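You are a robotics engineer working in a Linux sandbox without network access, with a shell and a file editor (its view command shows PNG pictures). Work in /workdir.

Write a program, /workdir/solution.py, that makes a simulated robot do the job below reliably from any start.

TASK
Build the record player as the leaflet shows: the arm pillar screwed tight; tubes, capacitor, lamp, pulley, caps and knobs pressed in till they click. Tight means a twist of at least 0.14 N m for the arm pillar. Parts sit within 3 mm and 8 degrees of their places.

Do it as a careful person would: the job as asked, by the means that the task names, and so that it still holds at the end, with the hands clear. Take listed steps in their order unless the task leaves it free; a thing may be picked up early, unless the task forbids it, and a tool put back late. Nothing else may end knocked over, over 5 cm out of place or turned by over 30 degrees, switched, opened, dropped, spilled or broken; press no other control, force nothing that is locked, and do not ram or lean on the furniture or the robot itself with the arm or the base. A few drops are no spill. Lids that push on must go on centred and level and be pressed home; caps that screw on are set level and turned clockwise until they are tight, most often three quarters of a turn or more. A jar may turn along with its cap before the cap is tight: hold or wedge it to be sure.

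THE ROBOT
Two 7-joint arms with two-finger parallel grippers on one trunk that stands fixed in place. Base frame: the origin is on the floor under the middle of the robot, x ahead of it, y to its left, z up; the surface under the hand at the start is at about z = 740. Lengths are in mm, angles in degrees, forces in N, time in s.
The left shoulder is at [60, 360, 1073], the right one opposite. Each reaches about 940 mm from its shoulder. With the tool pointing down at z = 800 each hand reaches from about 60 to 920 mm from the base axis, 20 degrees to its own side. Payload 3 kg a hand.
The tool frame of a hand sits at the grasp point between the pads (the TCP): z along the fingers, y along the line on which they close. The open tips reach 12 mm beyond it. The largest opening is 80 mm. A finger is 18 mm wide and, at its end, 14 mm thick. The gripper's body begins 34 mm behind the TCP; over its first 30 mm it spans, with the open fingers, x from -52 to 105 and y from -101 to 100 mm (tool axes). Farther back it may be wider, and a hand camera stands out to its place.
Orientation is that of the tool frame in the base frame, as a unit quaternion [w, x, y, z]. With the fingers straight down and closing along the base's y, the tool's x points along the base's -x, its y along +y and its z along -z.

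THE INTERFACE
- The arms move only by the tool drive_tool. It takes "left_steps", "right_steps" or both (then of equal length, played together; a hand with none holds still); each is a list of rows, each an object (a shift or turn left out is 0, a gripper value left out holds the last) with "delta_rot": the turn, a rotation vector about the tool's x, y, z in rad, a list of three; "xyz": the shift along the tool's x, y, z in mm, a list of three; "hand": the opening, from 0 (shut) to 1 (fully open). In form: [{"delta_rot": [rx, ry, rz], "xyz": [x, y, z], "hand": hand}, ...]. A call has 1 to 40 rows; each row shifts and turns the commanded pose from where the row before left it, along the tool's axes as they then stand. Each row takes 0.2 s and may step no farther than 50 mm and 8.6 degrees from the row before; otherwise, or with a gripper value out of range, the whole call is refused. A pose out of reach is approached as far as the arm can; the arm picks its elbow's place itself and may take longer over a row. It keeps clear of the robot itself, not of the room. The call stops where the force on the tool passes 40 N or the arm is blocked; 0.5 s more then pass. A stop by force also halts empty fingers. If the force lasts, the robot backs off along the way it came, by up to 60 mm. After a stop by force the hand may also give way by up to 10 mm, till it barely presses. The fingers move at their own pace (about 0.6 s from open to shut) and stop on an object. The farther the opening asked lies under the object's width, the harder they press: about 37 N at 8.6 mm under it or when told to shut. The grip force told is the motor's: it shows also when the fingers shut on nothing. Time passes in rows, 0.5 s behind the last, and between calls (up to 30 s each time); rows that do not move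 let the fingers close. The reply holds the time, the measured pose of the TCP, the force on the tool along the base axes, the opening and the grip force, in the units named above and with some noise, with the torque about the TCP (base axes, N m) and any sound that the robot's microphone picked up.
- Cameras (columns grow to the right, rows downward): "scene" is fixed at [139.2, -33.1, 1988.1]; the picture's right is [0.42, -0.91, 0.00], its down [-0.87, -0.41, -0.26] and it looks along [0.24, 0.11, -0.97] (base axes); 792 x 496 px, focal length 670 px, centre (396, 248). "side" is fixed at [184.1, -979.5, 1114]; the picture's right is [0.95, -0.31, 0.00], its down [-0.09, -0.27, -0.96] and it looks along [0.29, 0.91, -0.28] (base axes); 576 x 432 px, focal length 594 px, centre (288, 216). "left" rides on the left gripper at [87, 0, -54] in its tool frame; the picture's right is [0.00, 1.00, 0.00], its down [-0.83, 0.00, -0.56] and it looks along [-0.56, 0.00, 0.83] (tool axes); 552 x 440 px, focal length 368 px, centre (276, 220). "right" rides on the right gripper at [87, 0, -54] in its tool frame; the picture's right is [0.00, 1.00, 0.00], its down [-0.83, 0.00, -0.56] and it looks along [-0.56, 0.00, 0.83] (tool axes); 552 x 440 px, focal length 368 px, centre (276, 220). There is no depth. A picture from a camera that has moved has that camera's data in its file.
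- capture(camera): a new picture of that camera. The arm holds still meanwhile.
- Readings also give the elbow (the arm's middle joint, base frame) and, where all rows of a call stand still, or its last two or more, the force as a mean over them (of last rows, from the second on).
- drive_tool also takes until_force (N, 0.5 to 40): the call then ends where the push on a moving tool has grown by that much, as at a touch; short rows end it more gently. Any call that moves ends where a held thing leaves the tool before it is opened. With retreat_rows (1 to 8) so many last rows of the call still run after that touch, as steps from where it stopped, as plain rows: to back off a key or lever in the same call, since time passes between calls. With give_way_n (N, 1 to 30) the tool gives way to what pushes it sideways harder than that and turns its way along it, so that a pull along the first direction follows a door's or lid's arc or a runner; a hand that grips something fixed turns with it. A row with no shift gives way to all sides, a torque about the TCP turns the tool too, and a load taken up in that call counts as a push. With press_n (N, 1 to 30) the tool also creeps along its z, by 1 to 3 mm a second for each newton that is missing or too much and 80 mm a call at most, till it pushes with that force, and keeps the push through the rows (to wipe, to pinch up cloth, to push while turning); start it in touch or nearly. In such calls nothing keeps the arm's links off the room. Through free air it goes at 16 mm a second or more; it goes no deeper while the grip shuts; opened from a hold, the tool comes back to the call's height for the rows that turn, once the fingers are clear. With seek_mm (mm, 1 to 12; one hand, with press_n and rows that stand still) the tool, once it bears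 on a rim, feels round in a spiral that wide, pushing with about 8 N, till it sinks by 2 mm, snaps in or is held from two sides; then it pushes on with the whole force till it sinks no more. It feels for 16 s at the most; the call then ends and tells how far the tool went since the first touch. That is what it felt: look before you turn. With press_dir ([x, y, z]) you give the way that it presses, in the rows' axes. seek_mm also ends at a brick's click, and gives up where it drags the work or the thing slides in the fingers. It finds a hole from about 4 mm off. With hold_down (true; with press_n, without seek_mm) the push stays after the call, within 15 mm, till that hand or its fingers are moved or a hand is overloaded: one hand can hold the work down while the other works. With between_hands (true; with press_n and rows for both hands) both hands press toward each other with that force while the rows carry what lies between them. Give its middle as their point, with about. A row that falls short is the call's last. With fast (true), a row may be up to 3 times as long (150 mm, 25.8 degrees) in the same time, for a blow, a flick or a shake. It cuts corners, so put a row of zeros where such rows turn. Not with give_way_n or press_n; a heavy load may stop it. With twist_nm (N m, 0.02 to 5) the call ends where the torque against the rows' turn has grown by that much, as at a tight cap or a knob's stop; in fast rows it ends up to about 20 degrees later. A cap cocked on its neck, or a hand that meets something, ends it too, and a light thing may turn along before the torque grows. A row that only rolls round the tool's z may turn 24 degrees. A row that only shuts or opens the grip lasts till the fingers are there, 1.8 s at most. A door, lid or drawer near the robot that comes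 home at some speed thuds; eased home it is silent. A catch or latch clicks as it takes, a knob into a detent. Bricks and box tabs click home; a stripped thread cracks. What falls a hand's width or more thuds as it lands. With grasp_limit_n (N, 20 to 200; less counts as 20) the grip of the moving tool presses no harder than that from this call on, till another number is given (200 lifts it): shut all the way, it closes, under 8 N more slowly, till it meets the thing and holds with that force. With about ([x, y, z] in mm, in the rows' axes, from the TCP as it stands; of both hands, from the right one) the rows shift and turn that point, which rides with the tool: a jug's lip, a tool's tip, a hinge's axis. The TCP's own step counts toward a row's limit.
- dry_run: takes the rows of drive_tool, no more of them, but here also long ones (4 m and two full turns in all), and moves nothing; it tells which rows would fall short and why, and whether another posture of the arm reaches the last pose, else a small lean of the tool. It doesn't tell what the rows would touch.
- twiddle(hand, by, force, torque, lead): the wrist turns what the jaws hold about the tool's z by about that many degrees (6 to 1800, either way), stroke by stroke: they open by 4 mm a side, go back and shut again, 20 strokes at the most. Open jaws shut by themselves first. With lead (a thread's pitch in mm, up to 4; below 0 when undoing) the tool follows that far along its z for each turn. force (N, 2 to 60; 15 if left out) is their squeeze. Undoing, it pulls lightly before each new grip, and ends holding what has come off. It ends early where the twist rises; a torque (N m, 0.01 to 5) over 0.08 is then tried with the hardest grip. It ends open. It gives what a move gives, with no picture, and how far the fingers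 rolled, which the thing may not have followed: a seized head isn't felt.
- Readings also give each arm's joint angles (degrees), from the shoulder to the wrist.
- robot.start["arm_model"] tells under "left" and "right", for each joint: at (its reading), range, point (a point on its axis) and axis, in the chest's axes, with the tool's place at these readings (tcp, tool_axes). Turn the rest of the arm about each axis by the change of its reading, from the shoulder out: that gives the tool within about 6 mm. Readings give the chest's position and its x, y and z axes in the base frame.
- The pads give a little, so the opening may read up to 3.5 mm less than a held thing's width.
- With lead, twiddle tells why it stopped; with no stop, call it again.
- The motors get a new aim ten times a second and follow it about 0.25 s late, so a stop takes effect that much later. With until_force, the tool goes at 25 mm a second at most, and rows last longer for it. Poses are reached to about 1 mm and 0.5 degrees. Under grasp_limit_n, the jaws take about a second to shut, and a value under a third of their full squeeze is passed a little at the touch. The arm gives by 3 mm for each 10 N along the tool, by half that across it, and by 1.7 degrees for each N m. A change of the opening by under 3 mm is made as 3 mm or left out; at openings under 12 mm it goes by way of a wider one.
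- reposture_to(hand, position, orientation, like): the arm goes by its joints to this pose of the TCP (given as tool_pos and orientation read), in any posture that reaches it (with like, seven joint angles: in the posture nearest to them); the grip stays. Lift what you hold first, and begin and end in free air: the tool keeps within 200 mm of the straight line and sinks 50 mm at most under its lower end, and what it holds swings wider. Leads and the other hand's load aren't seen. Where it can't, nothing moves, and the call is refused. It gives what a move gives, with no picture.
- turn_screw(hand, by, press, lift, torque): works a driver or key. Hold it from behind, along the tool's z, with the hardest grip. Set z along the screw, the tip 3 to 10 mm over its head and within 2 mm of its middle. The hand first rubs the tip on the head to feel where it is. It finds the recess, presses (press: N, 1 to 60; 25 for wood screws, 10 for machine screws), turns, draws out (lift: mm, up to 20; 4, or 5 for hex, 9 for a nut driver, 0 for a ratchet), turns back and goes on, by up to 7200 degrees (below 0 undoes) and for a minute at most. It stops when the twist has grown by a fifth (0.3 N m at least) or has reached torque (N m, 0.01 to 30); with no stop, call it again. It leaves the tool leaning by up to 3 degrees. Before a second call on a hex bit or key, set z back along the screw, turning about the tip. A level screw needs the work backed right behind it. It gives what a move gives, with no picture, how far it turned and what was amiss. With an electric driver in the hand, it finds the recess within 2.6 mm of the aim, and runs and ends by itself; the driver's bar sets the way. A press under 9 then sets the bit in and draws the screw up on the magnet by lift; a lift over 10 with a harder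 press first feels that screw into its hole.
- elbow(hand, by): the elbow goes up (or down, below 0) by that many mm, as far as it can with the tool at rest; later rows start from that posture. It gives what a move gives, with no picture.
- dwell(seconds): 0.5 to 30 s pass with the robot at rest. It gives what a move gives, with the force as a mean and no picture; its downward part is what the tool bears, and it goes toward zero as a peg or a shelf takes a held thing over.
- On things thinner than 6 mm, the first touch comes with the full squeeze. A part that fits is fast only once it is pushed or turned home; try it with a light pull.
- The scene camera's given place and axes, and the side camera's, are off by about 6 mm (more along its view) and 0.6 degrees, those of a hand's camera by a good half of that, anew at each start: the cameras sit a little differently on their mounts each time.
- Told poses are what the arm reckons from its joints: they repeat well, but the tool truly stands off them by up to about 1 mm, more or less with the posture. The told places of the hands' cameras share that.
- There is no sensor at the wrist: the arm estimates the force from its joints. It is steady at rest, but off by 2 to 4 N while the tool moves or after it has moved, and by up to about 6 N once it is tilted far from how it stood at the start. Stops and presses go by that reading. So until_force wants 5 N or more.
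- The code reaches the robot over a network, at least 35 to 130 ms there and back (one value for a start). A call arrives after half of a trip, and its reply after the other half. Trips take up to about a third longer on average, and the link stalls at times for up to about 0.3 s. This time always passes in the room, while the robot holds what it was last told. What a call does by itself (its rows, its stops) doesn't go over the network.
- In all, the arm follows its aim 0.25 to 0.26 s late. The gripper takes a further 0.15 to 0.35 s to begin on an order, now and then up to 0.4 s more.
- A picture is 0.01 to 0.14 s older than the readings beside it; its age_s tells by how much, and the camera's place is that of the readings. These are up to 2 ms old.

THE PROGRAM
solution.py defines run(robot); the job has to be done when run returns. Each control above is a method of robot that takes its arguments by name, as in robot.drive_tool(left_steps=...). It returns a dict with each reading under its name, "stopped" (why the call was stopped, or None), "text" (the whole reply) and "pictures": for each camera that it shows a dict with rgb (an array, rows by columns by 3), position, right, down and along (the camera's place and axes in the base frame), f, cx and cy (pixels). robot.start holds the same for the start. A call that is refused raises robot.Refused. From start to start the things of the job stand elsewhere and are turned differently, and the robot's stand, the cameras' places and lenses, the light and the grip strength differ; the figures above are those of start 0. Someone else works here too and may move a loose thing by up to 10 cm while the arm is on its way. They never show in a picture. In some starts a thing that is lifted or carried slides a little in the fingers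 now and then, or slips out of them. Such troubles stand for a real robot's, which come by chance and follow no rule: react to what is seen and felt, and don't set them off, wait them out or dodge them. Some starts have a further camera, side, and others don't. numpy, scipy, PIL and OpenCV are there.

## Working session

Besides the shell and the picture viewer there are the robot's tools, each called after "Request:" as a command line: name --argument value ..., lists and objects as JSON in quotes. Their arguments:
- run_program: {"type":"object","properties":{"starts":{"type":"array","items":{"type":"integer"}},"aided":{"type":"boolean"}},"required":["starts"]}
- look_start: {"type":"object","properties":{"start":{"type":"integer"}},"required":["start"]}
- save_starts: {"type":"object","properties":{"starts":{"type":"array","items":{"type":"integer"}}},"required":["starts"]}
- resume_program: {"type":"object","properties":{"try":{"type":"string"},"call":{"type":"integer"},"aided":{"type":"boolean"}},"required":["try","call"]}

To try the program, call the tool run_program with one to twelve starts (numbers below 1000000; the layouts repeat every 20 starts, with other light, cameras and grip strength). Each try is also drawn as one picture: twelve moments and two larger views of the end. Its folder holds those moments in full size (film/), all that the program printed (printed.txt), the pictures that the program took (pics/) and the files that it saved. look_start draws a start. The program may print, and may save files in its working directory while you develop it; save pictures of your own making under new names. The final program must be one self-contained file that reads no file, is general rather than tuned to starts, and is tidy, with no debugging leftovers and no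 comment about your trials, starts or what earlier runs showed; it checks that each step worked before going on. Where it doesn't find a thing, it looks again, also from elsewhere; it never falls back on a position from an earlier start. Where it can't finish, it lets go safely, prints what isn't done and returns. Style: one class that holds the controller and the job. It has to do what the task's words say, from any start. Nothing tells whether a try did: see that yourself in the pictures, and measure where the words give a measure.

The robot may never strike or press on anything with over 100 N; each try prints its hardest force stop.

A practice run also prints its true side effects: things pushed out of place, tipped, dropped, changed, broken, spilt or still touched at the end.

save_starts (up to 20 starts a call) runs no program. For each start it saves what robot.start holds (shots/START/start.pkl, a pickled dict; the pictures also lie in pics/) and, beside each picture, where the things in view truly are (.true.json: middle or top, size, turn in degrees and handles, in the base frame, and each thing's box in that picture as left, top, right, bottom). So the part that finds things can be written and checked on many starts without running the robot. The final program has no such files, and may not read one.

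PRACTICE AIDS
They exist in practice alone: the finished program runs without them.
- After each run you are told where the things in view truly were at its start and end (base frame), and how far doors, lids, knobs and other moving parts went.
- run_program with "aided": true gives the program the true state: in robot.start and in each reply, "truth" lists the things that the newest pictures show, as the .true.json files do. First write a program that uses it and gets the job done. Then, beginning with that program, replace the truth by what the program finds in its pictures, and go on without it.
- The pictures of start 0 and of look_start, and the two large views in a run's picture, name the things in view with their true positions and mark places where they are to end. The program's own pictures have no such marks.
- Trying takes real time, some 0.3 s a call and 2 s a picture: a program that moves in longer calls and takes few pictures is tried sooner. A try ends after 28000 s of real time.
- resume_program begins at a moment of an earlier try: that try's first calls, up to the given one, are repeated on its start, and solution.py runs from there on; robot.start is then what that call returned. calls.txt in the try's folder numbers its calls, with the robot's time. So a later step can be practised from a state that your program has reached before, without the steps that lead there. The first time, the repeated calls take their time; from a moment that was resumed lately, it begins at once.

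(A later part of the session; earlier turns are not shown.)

```bash
cd /workdir; cat src/40_arms.py
```

```text
    # ------------------------------------------------------------------ the arms' geometry

    def read_arm(self, side, sign):
        model, chest = self.robot.start["arm_model"][side], np.array(self.robot.start["chest position"])
        axes = unit(np.array(model["axis"]))
        tool = Rotation.from_matrix(np.array(model["tool_axes"]).T).as_matrix()
        return Record(side=side, sign=sign, zero=np.radians(model["at"]), limits=np.radians(model["range"]),
                      points=chest + model["point"], axes=axes, tcp=chest + model["tcp"], tool=tool, load=None)

    @staticmethod
    def forward(arm, q):
        """For rows of joint angles: the tool's places and axes, and the joints' points and axes."""
        R, shift = np.tile(np.eye(3), (len(q), 1, 1)), np.zeros((len(q), 3))
        points, axes = [], []
        for point, axis, angle in zip(arm.points, arm.axes, (q - arm.zero).T):
            points.append(R @ point + shift)
            axes.append(R @ axis)
            R = R @ spin(np.outer(angle, axis))
            shift = points[-1] - R @ point
        return R @ arm.tcp + shift, R @ arm.tool, np.stack(points, 1), np.stack(axes, 1)

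    def inverse(self, arm, p, R, q, rounds=30):
        """Joint angles that give the tool's poses, found from q on with its swivel kept, and whether they do."""
        swivel = q[:, 2].copy()
        for left in range(rounds, -1, -1):
            tool_p, tool_R, points, axes = self.forward(arm, q)
            error = np.c_[(p - tool_p) / 300, rotvec(R @ tool_R.swapaxes(1, 2))]
            if left:
                J = np.concatenate([np.cross(axes, tool_p[:, None] - points) / 300, axes], 2).swapaxes(1, 2)
                wish = np.zeros_like(q)
                wish[:, 2] = 0.4 * (swivel - q[:, 2]) * (left > 4)
                rest = error[..., None] - J @ wish[..., None]
                step = wish + (J.swapaxes(1, 2) @ np.linalg.solve(J @ J.swapaxes(1, 2) + 1e-3 * np.eye(6), rest))[..., 0]
                q = np.clip(q + step / np.maximum(1, np.abs(step).max(1, keepdims=True) / 0.4), *arm.limits.T)
        return q, np.linalg.norm(error, axis=1) < 0.003

    def postures(self, arm, p, R):
        """The easiest posture for each of the tool's poses, and what it costs (inf where there is none)."""
        swivels = (0.0, -0.6, 0.6)
        p, R = np.tile(p, (len(swivels), 1)), np.tile(R, (len(swivels), 1, 1))
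        q = np.tile(NEAT_POSTURE, (len(p), 1))
        wrist = p - 200 * R[:, :, 2] - arm.points[0]
        q[:, 0] = np.arctan2(wrist[:, 1], wrist[:, 0]) * arm.axes[0, 2]
        _, tool, _, axes = self.forward(arm, q)
        rest = tool.swapaxes(1, 2) @ R
        roll = np.arctan2(rest[:, 1, 0] - rest[:, 0, 1], rest[:, 0, 0] + rest[:, 1, 1])
        middle = arm.limits[6].mean()
        q[:, 6] = (roll * (axes[0, 6] @ tool[0, :, 2]) - middle + np.pi) % (2 * np.pi) - np.pi + middle
        q[:, 2] = np.repeat(swivels, len(p) // len(swivels))
        q, reached = self.inverse(arm, p, R, q)
        cost = np.where(reached, self.strain(arm, q), np.inf).reshape(len(swivels), -1)
        best, poses = cost.argmin(0), np.arange(cost.shape[1])
        return q.reshape(len(swivels), -1, 7)[best, poses], cost[best, poses]

    @staticmethod
    def strain(arm, q):
        """The cost of postures: joints near their limits, a straight wrist or elbow, a twisted arm."""
        spare = np.degrees(np.minimum(q - arm.limits[:, 0], arm.limits[:, 1] - q))
        spare[:, 3] = np.minimum(spare[:, 3], np.degrees(q[:, 3]) - 24)
        spare[:, 5] = np.minimum(spare[:, 5], np.degrees(q[:, 5]) - 10)
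        cost = 2 * np.exp(-spare / 8).sum(1) + 0.5 * q[:, 2] ** 2 + 0.15 * q[:, 4] ** 2 + 0.02 * (q[:, 6] - arm.limits[6].mean()) ** 2
        return np.where(spare.min(1) > 4, cost, np.inf)

    # ------------------------------------------------------------------ keeping clear

    def distance(self, points, things, most=60.0):
        """The distance of points from the nearest of the things (below 0 inside), up to a limit."""
        flat = points.reshape(-1, 3)
        nearest = np.full(len(flat), most)
        span_low, span_high = flat.min(0) - most, flat.max(0) + most
        for thing in things:
            low, high = self.bounds(thing.shape)
            middle, half = thing.p + thing.R @ (low + high) / 2, np.abs(thing.R) @ (high - low) / 2
            if (middle + half < span_low).any() or (middle - half > span_high).any():
                continue
            near = np.flatnonzero((np.abs(flat - middle) < half + most).all(1))
            x, y, z = ((flat[near] - thing.p) @ thing.R).T
            best = nearest[near]
            for s in thing.shape:
                gaps = [np.maximum(s.low[2] - z, z - s.high[2])]
                if s.round:
                    gaps.append(np.hypot(x - s.at[0], y - s.at[1]) - max(s.r0, s.r1))
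                else:
                    gaps += [np.maximum(s.low[0] - x, x - s.high[0]), np.maximum(s.low[1] - y, y - s.high[1])]
                outside = np.sqrt(sum(np.maximum(gap, 0) ** 2 for gap in gaps))
                best = np.minimum(best, np.where(outside > 0, outside, np.max(gaps, 0)))
            nearest[near] = best
        return nearest.reshape(points.shape[:-1])

    @staticmethod
    def skin(shape, step):
        """Points all over the surface of a shape."""
        points = []
        for s in shape:
            lines = [np.linspace(low, high, math.ceil((high - low) / step) + 1) for low, high in zip(s.low, s.high)]
            grid = np.stack(np.meshgrid(*lines), -1).reshape(-1, 3)
            grid = grid[((grid == s.low) | (grid == s.high)).any(1)]
            if s.round:
                out = grid[:, :2] - s.at
                grid[:, :2] = s.at + unit(out) * np.abs(out).max(1, keepdims=True)
            points.append(grid)
        return np.vstack(points)

    def arm_balls(self, arm, q):
        """The middles (posture, ball, xyz) and the radii of balls that enclose the arm, the hand's last."""
        p, R, points, axes = self.forward(arm, q)
        backward = {4: points[:, 3] - points[:, 4], 6: -R[:, :, 2]}
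        for joint, way in backward.items():
            axes[:, joint] *= np.sign((axes[:, joint] * way).sum(1, keepdims=True))
        middles = [points[:, joint] + along * axes[:, axis] for joint, axis, along, _ in ARM_BALLS]
        return np.stack(middles + [p - 60 * R[:, :, 2]], 1), np.array([ball[3] for ball in ARM_BALLS] + [125.0])

    def arm_gaps(self, arm, q, things, other_q=None):
        """How far the arm's links stay from everything, the other arm included, in each posture."""
        other = self.other(arm)
        middles, radii = self.arm_balls(arm, q)
        links = np.minimum(self.distance(middles[:, :-1], things + self.surroundings, 160.0), middles[:, :-1, 2] - self.table)
        links[:, :3] = np.minimum(links[:, :3], self.distance(middles[:, :3], self.columns, 160.0))
        others, other_radii = self.arm_balls(other, (other.rest if other_q is None else other_q)[None])
        apart = np.linalg.norm(middles[:, :, None] - others[0], axis=3) - other_radii - 30
        return np.minimum((links - radii[:-1]).min(1), (apart.min(2) - radii).min(1))

    def other(self, arm):
        return next(other for other in self.arms if other is not arm)

    def hand_gaps(self, arm, p, R, things, most):
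        """How far the hand with its load stays from the table and from the things, in each of the tool's poses."""
        points = self.skin(HAND + mirrored(arm.width, fingertip() + STEM), 16.0)
        if arm.load:
            points = np.vstack([points, self.skin(arm.load.shape, 10.0) @ arm.load.R.T + arm.load.p])
        placed = p[:, None] + points @ R.swapaxes(1, 2)
        return np.minimum(placed[..., 2] - self.table, self.distance(placed, things, most)).min(1)

    def path_gaps(self, arm, q, other_q):
        """How far the whole arm stays from everything in each posture."""
        hand = self.hand_gaps(arm, *self.forward(arm, q)[:2], self.things() + self.surroundings + self.columns, 60.0)
        return np.minimum(hand, self.arm_gaps(arm, q, self.things(), other_q))

    # ------------------------------------------------------------------ moving

    def absorb(self, reply):
        for arm in self.arms:
            w, x, y, z = reply[f"{arm.side}_orientation"]
            arm.p, arm.R = np.array(reply[f"{arm.side}_tool_pos"], float), Rotation.from_quat([x, y, z, w]).as_matrix()
            arm.q, arm.width = np.radians(reply[f"{arm.side}_joint angles"]), reply[f"{arm.side}_grip_width"]
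            arm.force = np.array(reply[f"{arm.side}_contact_force"])
        self.heard += "".join(line for line in reply.get("text", "").splitlines() if line.startswith("heard"))
        return reply

    def command(self, control, **arguments):
        """Calls one of the robot's controls, and makes sure that the hands still hold what they held."""
        reply = self.absorb(getattr(self.robot, control)(**arguments))
        self.watch(control, arguments, reply)  #D
        for arm in self.arms:
            if arm.load and (arm.width < 0.55 * arm.load.width or "left the tool" in (reply["stopped"] or "")):
                name, arm.load = arm.load.name, None
                self.mishap = arm.p - 20 * UP
                raise Trouble(f"the {name} slipped out of the fingers")
        return reply

    def drive(self, arm, rows, **stops):
        return self.command("drive_tool", **{f"{arm.side}_steps": rows}, **stops)

    def pause(self, arm, rows=1):
        return self.drive(arm, [{"xyz": [0, 0, 0]}] * rows)

    def follow(self, arm, places, ways, **stops):
        """Moves the tool through these poses, a row to each; gives the reply."""
        places, ways = np.vstack([arm.p, places]), np.concatenate([arm.R[None], ways])
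        shifts = np.einsum("ni,nij->nj", np.diff(places, axis=0), ways[:-1])
        rotations = rotvec(ways[:-1].swapaxes(1, 2) @ ways[1:])
        rows = [{"xyz": shift.tolist(), "delta_rot": rotation.tolist()} for shift, rotation in zip(shifts, rotations)]
        for first in range(0, len(rows), 40):
            reply = self.drive(arm, rows[first:first + 40], **stops)
            if reply["stopped"]:
                break
        return reply

    def glide(self, arm, p, R=None, step=30.0, **stops):
        """Moves the tool along a straight line; gives the reply."""
        rotation = np.zeros(3) if R is None else rotvec(arm.R.T @ R)
        count = max(1, math.ceil(np.linalg.norm(p - arm.p) / step), math.ceil(np.degrees(np.linalg.norm(rotation)) / 6))
        shares = np.arange(1, count + 1)[:, None] / count
        return self.follow(arm, arm.p + shares * (p - arm.p), arm.R @ spin(shares * rotation), **stops)

    def barred(self, arm, p, R, step, force):
        """Goes slowly toward a pose; tells whether something bars the way. One stop alone may be the joints' friction."""
        stops = []
        while self.glide(arm, p, R, step, until_force=force)["stopped"]:
            if stops and np.linalg.norm(arm.p - stops[-1]) < 1 or len(stops) > 2:
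                return True
            self.log('   touch', arm.p - p, arm.force)  #D
            stops.append(arm.p)
        return False

    def lower(self, arm, p, R, force=8.0):
        """Goes down slowly, the last of the way gently; tells how far short of the place something stopped it."""
        for height, step in ((5.0, CAUTIOUS), (0.0, GENTLE)):
            if arm.p[2] > p[2] + height and self.barred(arm, p + height * UP, R, step, force):
                return arm.p[2] - p[2]
        return 0.0

    def approach(self, arm, p, R):
        """Goes slowly to a place where nothing should be."""
        if self.barred(arm, p, R, CAUTIOUS, 10):
            raise Trouble("the hand met something on its way")

    def rise(self, arm, height):
        """Goes straight up, slowly at first."""
        start = arm.p
        for way, step in ((min(height, 24), 4), (height, 15)):
            if start[2] + way > arm.p[2] + 2 and self.glide(arm, start + way * UP, step=step)["stopped"] and arm.p[2] < start[2] + way / 2:
                raise Trouble("the hand is held back on its way up")

    def aim(self, arm, p, R):
        """Brings the tool to a pose as exactly as it goes."""
        for _ in range(4):
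            if np.linalg.norm(p - arm.p) < 0.25 and np.degrees(np.linalg.norm(rotvec(arm.R.T @ R))) < 0.25:
                break
            self.approach(arm, p, R)
            self.pause(arm, 2)

    def set_opening(self, arm, opening, **limits):
        self.drive(arm, [{"hand": float(np.clip(opening / 80, 0, 1))}], **limits)

    def raised(self, arm, q, height):
        """The posture in which the tool stands higher up, drawn in as far as it has to be."""
        p, R = self.forward(arm, q[None])[:2]
        inward = unit((arm.points[0] - p[0]) * [1, 1, 0])
        targets = np.r_[p[0, :2], max(p[0, 2], height)] + np.outer([0, 40, 90], inward)
        found, reached = self.inverse(arm, targets, np.tile(R, (3, 1, 1)), np.tile(q, (3, 1)))
        return found[reached][0] if reached.any() else q

    def travel(self, arm, goal):
        """Brings the arm into a posture by the first route that keeps well clear of everything."""
        other = self.other(arm)
        if goal is not arm.rest and np.abs(other.q - other.rest).max() > 0.1:
            self.travel(other, other.rest)
        best, most = None, -np.inf
        for route in self.routes(arm, arm.q, goal):
            path = np.vstack([np.linspace(a, b, 2 + int(np.abs(b - a).max() / 0.05)) for a, b in zip(route, route[1:])])
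            gaps, p = self.path_gaps(arm, path, other.q), self.forward(arm, path)[0]
            near_ends = np.min([gaps[end] - 3 + 0.1 * np.linalg.norm(p - p[end], axis=1) for end in (0, -1)], 0)
            margin = (gaps - np.minimum(near_ends, 45.0)).min()
            if margin > most and (gaps > np.minimum(near_ends, 12.0)).all():
                best, most = route, margin
            if most > 0:
                break
        if best is None:
            raise Trouble("there is no clear way for the arm")
        for a, b in zip(best, best[1:]):
            for q in np.linspace(a, b, 2 + int(np.abs(b - a).max() / 1.2))[1:]:
                self.reposture(arm, q)

    def routes(self, arm, start, goal):
        """Lists of postures to go through, the lowest and most direct first."""
        yield [start, goal]
        for height in self.table + np.array([180.0, 250.0, 340.0]):
            up, over = self.raised(arm, start, height), self.raised(arm, goal, height)
            yield from ([start, up, goal], [start, over, goal], [start, up, over, goal])
        for roll in (up[6], over[6]):
            yield [start, up, np.r_[arm.rest[:6], roll], over, goal]
        for share, detour in zip(np.tile([0.2, 0.5, 0.8], 15), np.random.default_rng(0).normal(0, 0.35, (45, 7))):
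            via = start + share * (goal - start) + detour
            if np.isfinite(self.strain(arm, via[None])[0]):
                yield [start, via, goal]

    def reposture(self, arm, q, halvings=2):
        """Goes to a posture by the joints; in shorter moves if the robot sees no way to do it in one."""
        if np.abs(q - arm.q).max() < 0.01:
            return
        p, R = self.forward(arm, q[None])[:2]
        x, y, z, w = Rotation.from_matrix(R[0]).as_quat().tolist()
        try:
            reply = self.command("reposture_to", hand=arm.side, position=p[0].tolist(), orientation=[w, x, y, z],
                                 like=np.degrees(q).tolist())
        except self.robot.Refused:
            self.log('   refused', arm.side, np.degrees(arm.q), np.degrees(q), halvings)  #D
            if not halvings:
                raise
            self.reposture(arm, (arm.q + q) / 2, halvings - 1)
            return self.reposture(arm, q, halvings - 1)
        if reply["stopped"]:
            raise Trouble(f"the arm was stopped on its way: {reply['stopped']}")

    def low_way(self, arm, goal, bow):
        """The postures, a row apart, in which the load goes along a line or bow to a goal, just clear of everything; or None."""
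        centre, (p, R) = self.middle(arm.load), self.forward(arm, np.linspace(arm.q, goal, 21))[:2]
        start, end = (p + R @ centre)[[0, -1]]
        turning = 20 * np.degrees(np.linalg.norm(rotvec(R[1:] @ R[:-1].swapaxes(1, 2)), axis=1)).max()
        share = np.linspace(0, 1, 3 + int(max(turning / 5, math.hypot(*(end - start)[:2], 3 * bow) / CARRYING)))[:, None]
        q, ends = arm.q + share * (goal - arm.q), p[[0, -1], 2]
        R = self.forward(arm, q)[1]
        p = start + share * (end - start) + bow * np.sin(np.pi * share) * unit(np.cross(UP, end - start)) - R @ centre
        p[:, 2], rows = self.table, np.arange(len(p))
        p[[0, -1], 2], tight = ends, rows
        while len(tight) and p[:, 2].max() < self.table + 400:
            lack = LEEWAY - self.hand_gaps(arm, p[tight], R[tight], self.things(), LEEWAY)
            p[tight, 2] += lack + 3 * (lack > 0)
            tight = tight[lack > 0]
        for _ in range(5):
            heights = (p[:, 2] - CARRYING * np.maximum(np.abs(rows - rows[:, None]) - 1, 0)).max(1)
            q, reached = self.inverse(arm, np.c_[p[:, :2], heights], R, q)
            if not (reached.all() and np.isfinite(self.strain(arm, q)).all() and np.abs(np.diff(q, axis=0)).max() < 0.3):
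                return None
            gaps = self.path_gaps(arm, q, self.other(arm).q)
            if gaps.min() > 1:
                return q
            p[gaps < 8, 2] = (heights + 16 - gaps)[gaps < 8]
        return None

    def hazard(self, arm, q):
        """How much the load would risk on a way if it fell: by its height, and by the nearness of the table's edge."""
        p, R = self.forward(arm, q)[:2]
        middles = p + R @ self.middle(arm.load)
        room = self.distance(middles * [1, 1, 0] + self.table * UP, self.surroundings + list(filter(None, [self.leaflet])), 200.0)
        return ((middles[:, 2] - self.table) / np.maximum(room, 10)).sum()

    def carry(self, arm, p, R, like):
        """Takes the load to just above a pose of the tool, low and at an easy pace, so that it wouldn't fall far if it slipped."""
        goal = self.inverse(arm, p[None], R[None], like[None])[0][0]
        ways = [q for q in (self.low_way(arm, goal, bow) for bow in (0, 60, -60, 130, -130, 220, -220)) if q is not None]
        if not ways:
            raise Trouble(f"there is no clear way to carry the {arm.load.name}")
        way = min(ways, key=lambda q: self.hazard(arm, q))
        self.log('   way', len(ways), len(way), self.hazard(arm, way), self.forward(arm, way)[0][::4, 2] - self.table)  #D
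        self.rise(arm, self.forward(arm, way[:1])[0][0, 2] - arm.p[2])
        for leg in np.array_split(way[1:], math.ceil(len(way) / 12)):
            places, axes = self.forward(arm, leg)[:2]
            if self.follow(arm, places, axes)["stopped"]:
                raise Trouble(f"the arm was stopped while it carried the {arm.load.name}")
            self.log('   carry', len(leg), np.degrees(arm.q - leg[-1]), np.linalg.norm(arm.p - places[-1]))  #D
            self.swivel(arm, leg[-1])

    def swivel(self, arm, q):
        """Brings back an elbow that has strayed from a posture, with the tool all but at rest."""
        count = int(np.abs(q - arm.q).max() / 0.25)
        if count:
            p, R = self.forward(arm, np.tile(q, (count + 1, 1)))[:2]
            for between in self.inverse(arm, p, R, np.linspace(arm.q, q, count + 2)[1:])[0]:
                self.reposture(arm, between)

    def park(self):
        for arm in sorted(self.arms, key=lambda arm: -arm.sign * arm.p[1]):
            self.travel(arm, arm.rest)
```

```bash
cd /workdir; cat src/50_plan.py
```

```text
    # ------------------------------------------------------------------ choosing grasps

    @cache
    def holds(self, name, from_below=False):
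        """The ways to hold a kind of part, in groups of one orientation: the tool's poses in its frame."""
        model, groups = KINDS[name], []
        body = Record(shape=HAND, p=np.zeros(3), R=np.eye(3))
        surface = self.skin(model.shape[:3] if name == "platter" else model.shape, 3.0)
        pitches = range(95, 270, 5) if from_below else range(-10, 21, 5) if name == "platter" else range(-90, 91, 5)
        for grip in model.grips:
            fingers = Record(shape=mirrored(grip.width, fingertip(around=2.0) + STEM), p=np.zeros(3), R=np.eye(3))
            line = grip.at + np.outer(np.arange(grip.z0 + 0.25, grip.z1, 0.5), UP)
            heights = np.arange(grip.z0, grip.z1 + 9, 1.0 if grip.z1 - grip.z0 < 22 else 2.5) - 8 * from_below
            shifts = np.stack(np.meshgrid([0.0, -2.5, 2.5, -5.0, 5.0, -7.0, 7.0, -8.5, 8.5], 0.0, heights), -1).reshape(-1, 3)
            places = grip.at + shifts @ turn("z", grip.yaw).T
            near = surface[np.linalg.norm(surface[:, :2] - grip.at[:2], axis=1) < 45]
            for pitch in pitches:
                R = turn("z", grip.yaw) @ turn("y", pitch) @ TOOL_DOWN
                local = (line - places[:, None]) @ R
                touch = (np.abs(local[..., 0]) < 8) & (local[..., 2] > -6) & (local[..., 2] < 11)
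                length = touch.sum(1) / 2
                middle = (local * touch[..., None]).sum(1) / np.maximum(touch.sum(1), 1)[:, None]
                cost = grip.cost + 5 * np.exp(-(length - 4) / 2.5) + ((middle - [0, 0, 3]) ** 2).sum(1) / 40
                cost += np.abs(shifts[:, 0]) / 10 + np.abs(places[:, 2] - surface[:, 2].mean()) / 30 + min(abs(pitch - 4), 90) / 30
                good = np.flatnonzero(length >= 4)
                own = (near - places[good, None]) @ R
                good = good[(self.distance(own, [body], 5.0).min(1) > 4) & (self.distance(own, [fingers], 1.0).min(1) > -0.7)]
                if len(good):
                    groups.append(Record(R=R, p=places[good], cost=cost[good], width=grip.width, firm=grip.cost < SHAKY))
        return sorted(groups, key=lambda group: group.cost.min())

    def rough_holds(self, part):
        """Holds from above at any heading, askew or by the ends, which do for shifting a part however it lies."""
        R, groups = self.ways(part)[0], []
        surface, axis = self.skin(part.shape, 2.0) @ R.T, R[:, 2 if abs(R[2, 2]) < 0.9 else 0]
        height = max(surface[:, 2].mean(), surface[:, 2].max() - 28)
        upper = surface[surface[:, 2] > height - 12]
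        middle = np.r_[upper[:, :2].mean(0), height]
        uprights = turn("z", np.arange(0, 360, 15.0)[:, None] + math.degrees(math.atan2(axis[1], axis[0]))) @ TOOL_DOWN
        spans = np.array([np.percentile(local[np.abs(local[:, 0]) < 11, 1], [0, 100]) for local in (upper - middle) @ uprights])
        widths = np.ptp(spans, axis=1)
        excesses = widths - ndimage.minimum_filter(widths, 7, mode="wrap")
        shifts = np.stack(np.meshgrid([0.0, -3, 3, -5.5, 5.5], 0.0, -np.arange(0.0, 9.0)), -1).reshape(-1, 3)
        for upright, span, width, excess in zip(uprights, spans, widths, excesses):
            places = (middle + (shifts + [0, span.mean(), 0]) @ upright.T) @ R
            cost = SHAKY + excess / 6 + np.abs(shifts) @ [0.4, 0, 0.25]
            groups += [Record(R=R.T @ upright @ turn("y", lean), p=places, cost=cost + abs(lean) / 24, width=width, firm=False)
                       for lean in range(-35, 36, 5) if excess < 19 and width + 2 * GAP < 80]
        return sorted(groups, key=lambda group: group.cost[0])

    @staticmethod
    def ways(part):
        """The orientations that come to the same for a resting part; on a free spot any heading will do."""
        if part.name not in KINDS:
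            return part.R[None]
        symmetry, anyhow = KINDS[part.name].symmetry, getattr(part, "anyhow", False)
        headings = turn("z", np.arange(0, 360, 10.0)[:, None])
        if not symmetry and abs(part.R[2, 2]) > 0.9:
            return part.R @ headings
        if symmetry:
            ways = part.R @ turn("z", np.arange(0, 360, 360 / symmetry)[:, None])
        else:
            level = unit(np.cross(UP, part.R[:, 2]))
            rolls = np.add.outer([0, 180], [0] if anyhow else [0, -6, 6, -12, 12, -18, 18]).reshape(-1, 1)
            ways = np.column_stack([np.cross(level, part.R[:, 2]), level, part.R[:, 2]]) @ turn("z", rolls)
        return (headings[::2, None] @ ways).reshape(-1, 3, 3) if anyhow else ways

    def relief(self, middle, things, half=260):
        """The height of everything round a point, a cell to the mm, widened by each of the margins."""
        eye = Record(p=np.r_[middle[:2], 1e5], R=np.diag([1.0, -1.0, -1.0]), f=1e5 - self.table, centre=np.full(2, half))
        pixels = np.stack(np.meshgrid(*[np.arange(2 * half + 1.0)] * 2), -1).reshape(-1, 2)
        depth = self.cast(eye, pixels, things)[0]
        heights = (eye.p[2] + depth * self.rays(eye, pixels)[:, 2]).reshape(2 * half + 1, -1).astype(np.float32)
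        widened = {}
        for margin in (1, 2, 3, 5, 8, 12):
            disc = np.hypot(*np.mgrid[-margin:margin + 1, -margin:margin + 1]) <= margin + 0.5
            widened[margin] = cv2.dilate(heights, disc.astype(np.uint8))
        return Record(middle=middle, half=half, heights=widened, top=heights.max())

    @staticmethod
    def headroom(relief, margin, points):
        """How far the lowest of each set of points stays above the widened relief."""
        column = np.clip(points[..., 0] - relief.middle[0] + relief.half + 0.5, 0, 2 * relief.half).astype(int)
        row = np.clip(relief.middle[1] - points[..., 1] + relief.half + 0.5, 0, 2 * relief.half).astype(int)
        return (points[..., 2] - relief.heights[margin][row, column]).min(-1)

    @cache
    def finger_skin(self, opening, stroke):
        return self.skin(mirrored(opening, fingertip(stroke) + STEM), 4.0)

    def crowding(self, relief, p, R, opening, stroke=GAP + 0.5):
        """What it costs to bring the hand straight down to each of these places and shut it by a stroke (inf where it would touch)."""
        cost = np.zeros(len(p))
        groups = [(self.hand_skin[::17], HAND_ROOM[:1]), (self.finger_skin(opening, stroke), FINGER_ROOM), (self.hand_skin, HAND_ROOM)]
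        for points, levels in groups:
            points = points @ R.T
            points = points[points[:, 2] < relief.top + 12 - p[:, 2].min()]
            left = np.flatnonzero(np.isfinite(cost))
            if len(points) and len(left):
                placed = (p[left, None] + points).astype(np.float32)
                for margin, room, price in levels:
                    cost[left[self.headroom(relief, margin, placed) < room]] += price
        return cost

    def stations(self, part, relief, hold, unseen):
        """For each way round of a resting part and each place of a hold: the cost of having the hand there."""
        costs = []
        for R in self.ways(part):
            p, tool = part.p + hold.p @ R.T, R @ hold.R
            cost = np.full(len(p), np.inf)
            if tool[2, 2] < -0.1 and abs(tool[2, 1]) < 0.45:
                cost = self.crowding(relief, p, tool, hold.width + 2 * GAP) + 10 * abs(tool[2, 1])
                if unseen and np.isfinite(cost).any():
                    eye = p + tool @ self.arms[0].camera.p + NEAR * UP
                    sight = eye[:, None] + np.linspace(0, 0.85, 25)[:, None] * (p - eye)[:, None]
                    cost += unseen * (self.headroom(relief, 2, sight) < 5)
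            costs.append(cost)
        return np.array(costs)

    def plan(self, ends, holds, others, worst=np.inf, arms=None):
        """The cheapest way for one hand to hold a part in each of these poses in turn, or None."""
        reliefs, best = [self.relief(end.p, others + self.columns) for end in ends], None
        for hold in map(copy, holds):
            costs = []
            for end, relief in zip(ends, reliefs):
                hopeful = hold.cost + sum(cost.min(0) for cost in costs) < worst
                hold.p, hold.cost, costs = hold.p[hopeful], hold.cost[hopeful], [cost[:, hopeful] for cost in costs]
                if hopeful.any():
                    costs.append(self.stations(end, relief, hold, 2.0 * (end is not ends[-1])))
            if len(hold.p) and (hold.cost + sum(cost.min(0) for cost in costs)).min() < worst:
                for arm in arms or self.arms:
                    found = self.best_postures(arm, hold, ends, costs, others)
                    if found and found.cost < worst:
                        best, worst = found, found.cost
        if best:
            best.gaps = [self.widest_gap(best, end.p, way, relief) for end, way, relief in zip(ends, best.ways, reliefs)]
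        return best

    def best_postures(self, arm, hold, ends, costs, others):
        """Adds the arm's part to the costs of a hold's stations, and picks the cheapest of them."""
        place, chosen = np.argmin(hold.cost + sum(cost.min(0) for cost in costs)), []
        for end, cost in zip(ends, costs):
            ways = self.ways(end)
            free = np.flatnonzero(np.isfinite(cost).any(1))
            p, R = end.p + ways[free] @ hold.p[place], ways[free] @ hold.R
            q, strain = self.postures(arm, p, R)
            above, reached = self.inverse(arm, p + HOVER * UP, R, q, 10)
            gaps = np.minimum(self.arm_gaps(arm, q, others), self.arm_gaps(arm, above, others))
            strain += self.strain(arm, above) / 2 + np.where(reached & (gaps > 8), 3 * np.exp(-np.abs(gaps) / 15), np.inf)
            total = cost[free] + (strain + self.blame(arm, p, R))[:, None]
            chosen.append((total.min(0), ways[free][total.argmin(0)], above[total.argmin(0)]))
        total = hold.cost + sum(end[0] for end in chosen)
        place = total.argmin()
        if not np.isfinite(total[place]):
            return None
        return Record(arm=arm, cost=total[place], p=hold.p[place], R=hold.R, width=hold.width, firm=hold.firm, ends=ends,
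                      ways=[end[1][place] for end in chosen], hovers=[end[2][place] for end in chosen])

    def blame(self, arm, p, R):
        """The further cost of poses of the tool like those in which something has gone wrong."""
        return 3.0 * sum((np.linalg.norm(p - failure.p, axis=1) < 25) & ((R * failure.R).sum((1, 2)) > 2.85)
                         for failure in self.failures if failure.arm is arm)

    def widest_gap(self, plan, place, way, relief):
        """The most room beside each pad that brings the fingers no nearer to anything than is safe."""
        gaps = [min(gap, (80 - plan.width) / 2) for gap in (8.0, 6.0, 4.5, GAP)]
        costs = [self.crowding(relief, (place + way @ plan.p)[None], way @ plan.R, plan.width + 2 * gap)[0] for gap in gaps]
        return next(gap for gap, cost in zip(gaps, costs) if cost <= costs[-1] + 0.35 and cost < np.inf or gap == gaps[-1])

    def free_spots(self, part, near, others):
        """Open places on the table beside the chassis, the handiest first."""
        grid = np.stack(np.meshgrid(np.arange(-120, 121, 20), np.r_[-520:-279:20, 280:521:20], -DECK_HEIGHT), -1).reshape(-1, 3)
        spots = self.deck.p + grid @ self.deck.R.T
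        room = self.distance(spots + 10 * UP, others, 250.0) - np.ptp(self.bounds(part.shape), axis=0).max() / 2
        merit = np.minimum(room, 100) - np.linalg.norm(spots - near, axis=1) / 20 - np.linalg.norm(grid - [-30, 0, 0], axis=1) / 30
        chosen = []
        for spot in spots[room > 5][np.argsort(-merit[room > 5])]:
            if len(chosen) < 5 and all(np.linalg.norm(spot - other) > 100 for other in chosen):
                chosen.append(spot)
        return chosen

    def rests(self, part, near, others, poses):
        """The part in each of the resting poses on each free spot."""
        spots = self.free_spots(part, near, others)
        return [Record(name=part.name, shape=part.shape, p=spot + height * UP, R=R, anyhow=True, step=None)
                for R, height in poses for spot in spots]

    def plan_shift(self, part, rest, others, rough, worst=np.inf):
        """A plan to bring a part to a free spot, if need be by a rough hold."""
        holds = self.holds(part.name, part.R[2, 2] < -0.5) + (self.rough_holds(part) if rough else [])
        return self.plan([part, rest], holds, others, worst)

    def plan_move(self, part, step):
        """A plan to the seat if there is a good one, else to a spot on the table from which it will go better."""
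        others, goal = self.things(but=part), self.seat(step)
        goal.p = goal.p + (step.short or -1.5 * step.clicks) * UP
        firm = [hold for hold in self.holds(part.name) if hold.firm]
        best = self.plan([part, goal], firm, others)
        worst = best.cost - RELAY if best else np.inf
        poses = [pose for pose in self.resting_poses(part.name) if pose[0][2, 2] > max(part.R[2, 2] - 0.2, -0.5)]
        for rest in self.rests(part, part.p, others, poses[:1] if best else poses) if worst > 4 else ():
            second = self.plan([rest, goal], firm, others, worst)
            if second:
                rest.R, rest.anyhow = second.ways[0], False
            if second or not best and rest.R[2, 2] > part.R[2, 2] + 0.5:
                rolls = not KINDS[part.name].symmetry and max(abs(part.R[2, 2]), abs(rest.R[2, 2])) < 0.2
                first = self.plan_shift(part, rest, others, rolls, worst - second.cost + SHAKY if second else np.inf)
                if first:
                    first.then = second  #D
                    first.cost += RELAY + (second.cost if second else RELAY)
                    return first
        return best or self.plan_away(part, part.p)

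    def plan_away(self, part, place):
        """A plan to bring a part, as it lies, to a free spot away from a place; it has to be found anew there."""
        others, R = self.things(but=part), self.ways(part)[0]
        for rest in self.rests(part, part.p, others, [(R, -(self.skin(part.shape, 2.0) @ R[2]).min())]):
            plan = np.linalg.norm(rest.p - place) > 150 and self.plan_shift(part, rest, others, True)
            if plan:
                plan.cost, plan.firm = plan.cost + 3 * RELAY, False
                return plan
        return None

    def nudges(self, part, foot, heading):
        """Poses of the shut hand, about the foot of a part, from which its fingertips would push it toward a heading."""
        body, (way, aside, _) = self.skin(part.shape, 2.0) @ part.R.T + part.p - foot, turn("z", heading).T
        heights, offsets, groups = np.linspace(3, max(3, 0.65 * body[:, 2].max()), 3), np.array([0, -3, 3, -6, 6, -8.5, 8.5]), []
        for quarter, pitch, roll in product((0, 90, 180, 270), range(-30, 31, 5), (0, -10, 10, -18, 18, -25, 25)):
            R, places = turn("z", heading + quarter) @ turn("y", pitch) @ turn("x", roll) @ TOOL_DOWN, []
            tips = self.finger_skin(0.0, 0.0) @ R.T
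            for height in heights:
                p = (height - tips[:, 2].min()) * UP - TIP * R[:, 2] * [1, 1, 0]
                low = (tips + p)[tips[:, 2] + p[2] < body[:, 2].max() + 2]
                places += list(p + way * ((body @ way).min() - (low @ way).max() - 3) + np.outer(offsets, aside))
            if self.distance(foot + places[0] + self.hand_skin[::3] @ R.T, [part], 5.0).min() > 3:
                cost = np.add.outer([0.0, 0.3, 1.0], offsets ** 2 / 25).ravel() + (abs(pitch) + abs(roll)) / 24
                groups.append(Record(R=R, p=np.array(places), cost=cost, width=0.0, firm=False))
        return sorted(groups, key=lambda group: group.cost[0])

    def plan_nudge(self, part):
        """A plan to push a part that the hand can't take to the nearest place where it can."""
        others, body = self.things(but=part), self.skin(part.shape, 3.0) @ part.R.T + part.p
        foot = np.r_[self.middle(part)[:2], body[:, 2].min()]
        body = body[body[:, 2] > foot[2] + 4]
        holds = self.holds(part.name, part.R[2, 2] < -0.5) + self.rough_holds(part)
        headings = list(np.arange(0, 360, 30) + np.degrees(rotvec(self.deck.R)[2]))
        for length in (25, 50, 75, 100, 125, 175):
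            for heading in list(headings):
                shifts = np.outer(np.linspace(0, length, 1 + length // 25), turn("z", heading)[:, 0])
                room = self.distance(body + shifts[:, None], others, 3.0).min(1)
                borne = self.distance(foot + shifts - 3 * UP, others) < 0
                ends, plan = [Record(name="nudge", p=foot + shift, R=np.eye(3), step=None) for shift in shifts], None
                if room.min() > room[0] - 1 and np.ptp(borne * 1) == 0 and self.distance(ends[-1].p, self.surroundings) > 40:
                    plan = self.plan(ends, self.nudges(part, foot, heading), others)
                pushed = Record(name=part.name, p=part.p + 0.8 * shifts[-1], R=part.R)
                if not plan:
                    headings.remove(heading)
                elif self.plan([pushed], holds, others, 2.5 * SHAKY):
                    plan.part, plan.cost = part, plan.cost + 6 * RELAY
                    return plan
        return None

    def plan_clearing(self, part):
        """A plan to take away the nearest loose neighbour of a part that the hand can't get at."""
        gaps = [(self.distance(self.middle(part)[None], [other], 200.0)[0], other) for other in self.loose if other is not part]
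        plans = (self.plan_away(other, part.p) for gap, other in sorted(gaps, key=lambda item: item[0]) if gap < 130)
        return next(filter(None, plans), None)

    def seat(self, step):
        """The pose in which a step's part is to end."""
        base = next(thing for thing in [self.deck] + self.built if thing.name == step.on)
        return Record(name=step.name, shape=KINDS[step.name].shape, p=base.p + base.R @ step.place,
                      R=base.R @ turn("z", step.yaw), base=base, step=step, tight=False, fast=False)
```

```bash
cd /workdir; cat src/60_handle.py
```

```text
    # ------------------------------------------------------------------ taking and laying down

    def recheck(self, arm, part):
        """Looks at a part from the hand that is about to take it; tells whether it lies as was planned for."""
        view, others = self.look(arm), self.things(but=part)
        self.balance(view, self.things())
        found = [self.polish([view], part, others, least=0.15, freedom=(4, 4, 0.4, 0, 0, 8))]
        if found[0].sure < 0.55 and found[0].share < 0.8:
            self.balance(view, others)
            pose = max(self.resting_poses(part.name), key=lambda pose: pose[0][2] @ part.R[2])
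            found += self.candidates([view], part.name, [pose], others, 1)
        seen = max(found, key=lambda new: new.sure - np.linalg.norm(new.p - part.p) / 1000)
        self.log('recheck', part.name, seen.sure, seen.share, seen.p - part.p, np.degrees(rotvec(seen.R @ part.R.T))[2], len(found))  #D
        if seen.sure < DOUBTFUL and seen.share < 0.75:
            self.forget(part)
            raise Trouble(f"the {part.name} isn't where it was")
        ways = self.ways(seen)
        seen.p, seen.R = np.r_[seen.p[:2], part.p[2] if seen is found[0] else seen.p[2]], ways[(ways * part.R).sum((1, 2)).argmax()]
        shift, angle = self.middle(seen) - self.middle(part), rotvec(seen.R @ part.R.T)
        part.p, part.R = seen.p, seen.R
        return np.linalg.norm(shift) < 3.5 and np.degrees(np.linalg.norm(angle)) < 4

    def pick(self, part, plan):
        """Takes a part up; tells whether it did, or found that the part's pose calls for a new plan."""
        arm, part.R = plan.arm, plan.ways[0]
        self.attempt = Record(arm=arm, p=part.p + part.R @ plan.p, R=part.R @ plan.R)
        self.travel(arm, plan.hovers[0])
        self.set_opening(arm, plan.width + 2 * plan.gaps[0], grasp_limit_n=200)
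        for _ in range(2):
            if not self.recheck(arm, part):
                self.withdraw(arm, self.attempt.p[2])
                return False
            p, R = part.p + part.R @ plan.p, part.R @ plan.R
            self.approach(arm, p + NEAR * UP, R)
        self.aim(arm, p + NEAR * UP, R)
        if self.lower(arm, p, R) > 1.5:
            raise Trouble(f"the fingers met something beside the {part.name}")
        self.pause(arm, 2)
        load = Record(name=part.name, shape=part.shape, p=(part.p - arm.p) @ arm.R, R=plan.R.T)
        load.p[1] = (-plan.p @ plan.R)[1]
        self.log('at grasp', (arm.p - p) @ R, np.degrees(rotvec(R.T @ arm.R)))  #D
        self.set_opening(arm, 0)
        self.log('grip', arm.width, plan.width, arm.force)  #D
        if not (-3.5 < arm.width - plan.width < 2.5 if plan.firm else arm.width > 3):
            self.set_opening(arm, plan.width + 2 * plan.gaps[0])
            self.forget(part)
            self.ghosts.append(part)
            raise Trouble(f"the fingers didn't close on the {part.name}")
        arm.load, load.width, load.gap = load, arm.width, plan.gaps[-1]
        self.forget(part)
        return True

    def withdraw(self, arm, level):
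        """Brings the hand back to its waiting height above a level."""
        if arm.p[2] < level + HOVER - 5:
            self.rise(arm, level + HOVER - arm.p[2])

    @staticmethod
    def carried(arm):
        """The load in the base frame."""
        return Record(name=arm.load.name, shape=arm.load.shape, p=arm.p + arm.R @ arm.load.p, R=arm.R @ arm.load.R)

    @staticmethod
    def carrying(arm, goal, height):
        """The tool's pose that has the load at a height above the goal."""
        R = goal.R @ arm.load.R.T
        return goal.p + height * UP - R @ arm.load.p, R

    def release(self, arm):
        """Lets go of the load and takes the hand up."""
        load, arm.load = arm.load, None
        self.set_opening(arm, load.width + 2 * load.gap + 1)
        self.rise(arm, HOVER)

    def put_down(self, plan):
        """Lays the load on a free spot of the table."""
        arm, rest = plan.arm, copy(plan.ends[-1])
        rest.R, arm.load.gap = plan.ways[-1], plan.gaps[-1]
        self.attempt = Record(arm=arm, p=rest.p + rest.R @ plan.p, R=rest.R @ plan.R)
        self.carry(arm, *self.carrying(arm, rest, 0), plan.hovers[-1])
        short = self.lower(arm, *self.carrying(arm, rest, -1.5), 6)
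        self.log('put down', rest.p, short)  #D
        if plan.firm and short < 5:
            self.loose.append(self.carried(arm))
            self.loose[-1].p[2], self.loose[-1].R = rest.p[2], rest.R
        else:
            self.mishap = rest.p
        self.release(arm)

    def nudge(self, plan):
        """Pushes a part along with the shut fingertips; it has to be found anew afterward."""
        arm, (start, *_, end) = plan.arm, plan.ends
        self.attempt = Record(arm=arm, p=start.p + plan.p, R=plan.R)
        self.travel(arm, plan.hovers[0])
        self.set_opening(arm, 0)
        self.approach(arm, self.attempt.p + NEAR * UP, plan.R)
        self.aim(arm, self.attempt.p + NEAR * UP, plan.R)
        if self.lower(arm, self.attempt.p, plan.R) > 1.5:
            raise Trouble(f"the fingers met something beside the {plan.part.name}")
        self.forget(plan.part)
        self.mishap = end.p
        self.approach(arm, end.p + plan.p, plan.R)
        self.rise(arm, HOVER)

    def set_aside(self, arm):
        """Lays down a load that can't go on to its seat, as it is held."""
        load, others = arm.load, self.things()
        hold = Record(R=load.R.T, p=-load.p[None] @ load.R, cost=np.zeros(1), width=load.width, firm=True)
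        poses = sorted(self.resting_poses(load.name), key=lambda pose: -pose[0][2, 2])
        for rest in self.rests(load, arm.p, others, poses):
            plan = self.plan([rest], [hold], others, arms=[arm])
            if plan and not self.blame(arm, (rest.p + plan.ways[0] @ plan.p)[None], (plan.ways[0] @ plan.R)[None]):
                return self.put_down(plan)
        raise Trouble(f"there is nowhere to lay down the {load.name}")

    # ------------------------------------------------------------------ seating

    def see_seat(self, arm, view, seat):
        """Measures where the seat lies for this hand in this posture."""
        base = copy(seat.base)
        others = self.things(but=seat.base) + ([self.carried(arm)] if arm.load else [])
        share = self.fit([view], base, others, (1, 1, 0.2, 0, 0, 0 if seat.base is self.deck else 1), (6, 4, 3, 2, 1.5))
        self.log('seat', share, base.p + base.R @ seat.step.place - seat.p)  #D
        if share > 0.4:
            seat.p = base.p + base.R @ seat.step.place

    def press(self, arm, force, calm, rows=10, **more):
        """Pushes straight down, yielding to what pushes the tool sideways more than it did in free air."""
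        aside = (arm.force - calm) * [1, 1, 0]
        shift = unit(aside) * np.clip(0.15 * (np.linalg.norm(aside) - 3), 0, 1.5)
        steps = [{"xyz": (shift @ arm.R).tolist()}] + [{"xyz": [0, 0, 0]}] * (rows - 1)
        reply = self.drive(arm, steps, press_n=force, press_dir=(-arm.R[2]).tolist(), **more)
        self.note(arm, f'press {force}', reply)  #D

    def bear_down(self, arm, floor, step, calm):
        """Pushes ever harder till the part clicks, or the tool is down at the floor, or it sinks no more; then eases off."""
        force, most = 12, 12 if step.screws or step.on != "chassis" else 30
        for _ in range(16):
            if self.clicked() or arm.p[2] < floor + (-4.0 if step.clicks else 0.7):
                break
            before = arm.p[2]
            self.press(arm, force, calm)
            sunk = before - arm.p[2]
            if force >= most and sunk < 0.3:
                break
            if sunk < 5:
                force = min(force + 6, most)
        reply = self.drive(arm, [{"xyz": (GIVE * ((arm.force - calm) @ arm.R)).tolist()}, {"xyz": [0, 0, 0]}])
        self.note(arm, 'after', reply)  #D

    def clicked(self):
        """Whether the part has been heard to snap in, and not to pop out again."""
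        return self.heard.rfind("snap") > self.heard.rfind("pop")

    def insert(self, plan):
        """Brings the load onto its pin or into its socket, presses it down and lets it go."""
        arm, step = plan.arm, plan.ends[-1].step
        seat = self.seat(step)
        seat.R = plan.ways[-1]
        self.attempt = Record(arm=arm, p=seat.p + seat.R @ plan.p, R=seat.R @ plan.R)
        self.carry(arm, *self.carrying(arm, seat, step.lead + 14), plan.hovers[-1])
        self.approach(arm, *self.carrying(arm, seat, step.lead + 14))
        self.see_seat(arm, self.look(arm), seat)
        self.aim(arm, *self.carrying(arm, seat, step.lead + 4))
        calm, floor, self.heard = arm.force, self.carrying(arm, seat, 0)[0][2], ""
        self.focus = seat  #D
        self.built.append(self.seat(step))
        for height, stride in ((step.lead - 6, GENTLE), (5, CAUTIOUS), (-2, GENTLE)):
            height = max(height, step.short or -2)
            if arm.p[2] > floor + height + 0.5:
                reply = self.glide(arm, *self.carrying(arm, seat, height), stride, until_force=8)
                self.note(arm, f'down {height:.1f} {bool(reply["stopped"])}', reply)  #D
                if reply["stopped"]:
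                    break
        if arm.p[2] > floor + max(0.6 * step.lead, step.lead - 5, step.short + 1.5):
            if seat.base is self.deck:
                self.press(arm, 12, arm.force, 1, seek_mm=3)
            if arm.p[2] > floor + step.lead - 1.5 and not self.clicked():
                self.built.pop()
                raise Trouble(f"the {step.name} stands on the rim of its seat")
        if not step.short:
            self.bear_down(arm, floor, step, calm)
        self.look(arm)  #D
        self.release(arm)

    def inspect(self, seat):
        """The part that should be on a seat, as it is seen from two sides, or failing that from two others."""
        others, found = self.things(but=seat), []
        poses = [(height, 0) for height in np.arange(0, seat.step.lead + 2, 3)]
        swings = [(height, swing) for height in (0, 3) for swing in np.arange(-70, 70, 1.5) if KINDS[seat.name].symmetry == 1]
        for distance, slant, yaw in ((190, 40, None), (240, 15, 45)):
            views = self.look_twice(self.middle(seat), distance, slant, yaw)
            for view in views:
                deck = copy(self.deck)
                if self.fit([view], deck, self.things(but=self.deck), (1, 1, 1, 0, 0, 0), (4, 3, 2)) > 0.4:
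                    view.p = view.p + self.deck.p - deck.p
                self.balance(view, others)
            for height, swing in poses:
                part = copy(seat)
                part.p, part.R = seat.p + height * UP, turn("z", swing) @ seat.R
                found.append(self.judge(views, part, others, (4, 3, 2, 2), (1.5, 1.5, 2, 2, 2, 2), 0.15))
            seen, poses = max(found, key=lambda part: part.sure + part.share / 2), poses + swings
            if seen.share > THERE + 0.06:
                break
        around = rotvec(seen.R @ seat.R.T) * [1, 1, bool(KINDS[seat.name].symmetry)]
        shift = self.middle(seen) - self.middle(seat)
        seen.height, seen.aside, seen.askew = shift[2], np.hypot(*shift[:2]), np.degrees(np.linalg.norm(around))
        self.log('inspect', seat.name, seen.sure, seen.share, 'h', seen.height, 'aside', seen.aside, 'askew', seen.askew, len(found))  #D
        return seen

    def come_down_on(self, seat, height, opening):
        """Brings an upright hand to just above a height over a seat; gives the arm and the tool's pose at that height."""
        p, others = seat.p + height * UP, self.things(but=seat)
        relief, R = self.relief(p, others), turn("z", np.arange(0, 360, 10.0)[:, None]) @ TOOL_DOWN
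        crowding, places = np.concatenate([self.crowding(relief, p[None], way, opening, 0.0) for way in R]), np.tile(p, (len(R), 1))
        found = []
        for arm in self.arms:
            q, cost = self.postures(arm, places, R)
            above, reached = self.inverse(arm, places + HOVER * UP, R, q, 10)
            cost += crowding + self.strain(arm, above) + self.blame(arm, places, R)
            cost[~reached | (self.arm_gaps(arm, q, others) < 8)] = np.inf
            found.append((cost.min(), arm, above[cost.argmin()], R[cost.argmin()]))
        cost, arm, q, R = min(found, key=lambda item: item[0])
        if not np.isfinite(cost):
            raise Trouble(f"the hand can't come down on the {seat.name}")
        self.attempt = Record(arm=arm, p=p, R=R)
        self.travel(arm, q)
        self.set_opening(arm, opening)
        self.approach(arm, p + 45 * UP, R)
        here = copy(seat)
        self.see_seat(arm, self.look(arm), here)
        return arm, here.p + height * UP, R

    def push_home(self, seat, height):
        """Presses with the fingertips on the top of a part that stands this high above its place."""
        top = max(solid.high[2] for solid in seat.shape if (solid.low[:2] < 15).all() and (solid.high[:2] > -15).all())
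        arm, p, R = self.come_down_on(seat, height + top + TIP, 12.5 if seat.step.lead > top else 0.0)
        self.approach(arm, p + 8 * UP, R)
        self.aim(arm, p + 6 * UP, R)
        calm = arm.force
        self.focus = Record(p=p - height * UP)  #D
        self.lower(arm, p - 2 * UP, R)
        self.log('top', arm.p - p)  #D
        self.bear_down(arm, p[2] - height, seat.step, calm)
        self.rise(arm, HOVER + height)

    def tighten(self, seat):
        """Turns the pillar down on its stud till the twist is reached; one that has seized early is undone first."""
        arm, p, R = self.come_down_on(seat, seat.shape[1].z1, 40.0)
        self.aim(arm, p + 40 * UP, R)
        if self.lower(arm, p, R) > 1.5:
            raise Trouble(f"the fingers met something beside the {seat.name}")
        if seat.tight:
            self.command("twiddle", hand=arm.side, by=-720, force=30, lead=-THREAD)
        for _ in range(3):
            reply = self.command("twiddle", hand=arm.side, by=900, force=30, torque=TWIST, lead=THREAD)
            self.focus = Record(p=p); self.note(arm, 'twiddle', reply)  #D
            seat.tight = "rose to the torque" in reply["text"]
            if seat.tight:
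                break
        self.rise(arm, HOVER)

    def make_fast(self, seat):
        """Sees to it that a part which was let go on its seat has clicked, is tight or is seen to be down."""
        step, before = seat.step, np.inf
        if step.screws and not seat.tight:
            self.tighten(seat)
        for _ in range(4):
            if step.clicks and self.clicked():
                return
            seen = self.inspect(seat)
            there, down = seen.share > THERE or seat.tight, seen.height < step.slack
            stuck = not down and not step.screws and seen.height > before - 1
            if not there or stuck or seen.aside > 2.7 or seen.askew > 6:
                self.built = [other for other in self.built if other is not seat]
                self.loose += [seen] * there
                raise Trouble(f"the {step.name} isn't on its seat")
            if down and not step.clicks and seat.tight == step.screws:
                seat.p, seat.R = np.r_[seen.p[:2], seat.p[2]], turn("z", np.degrees(rotvec(seen.R @ seat.R.T)[2])) @ seat.R
                return
            before = seen.height
            if step.screws:
                self.tighten(seat)
            else:
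                self.push_home(seat, seen.height)
        if not (step.clicks and self.clicked()):
            self.doubts.append(f"the {step.name} is in its place, but hasn't been felt or heard to go fully home")
```

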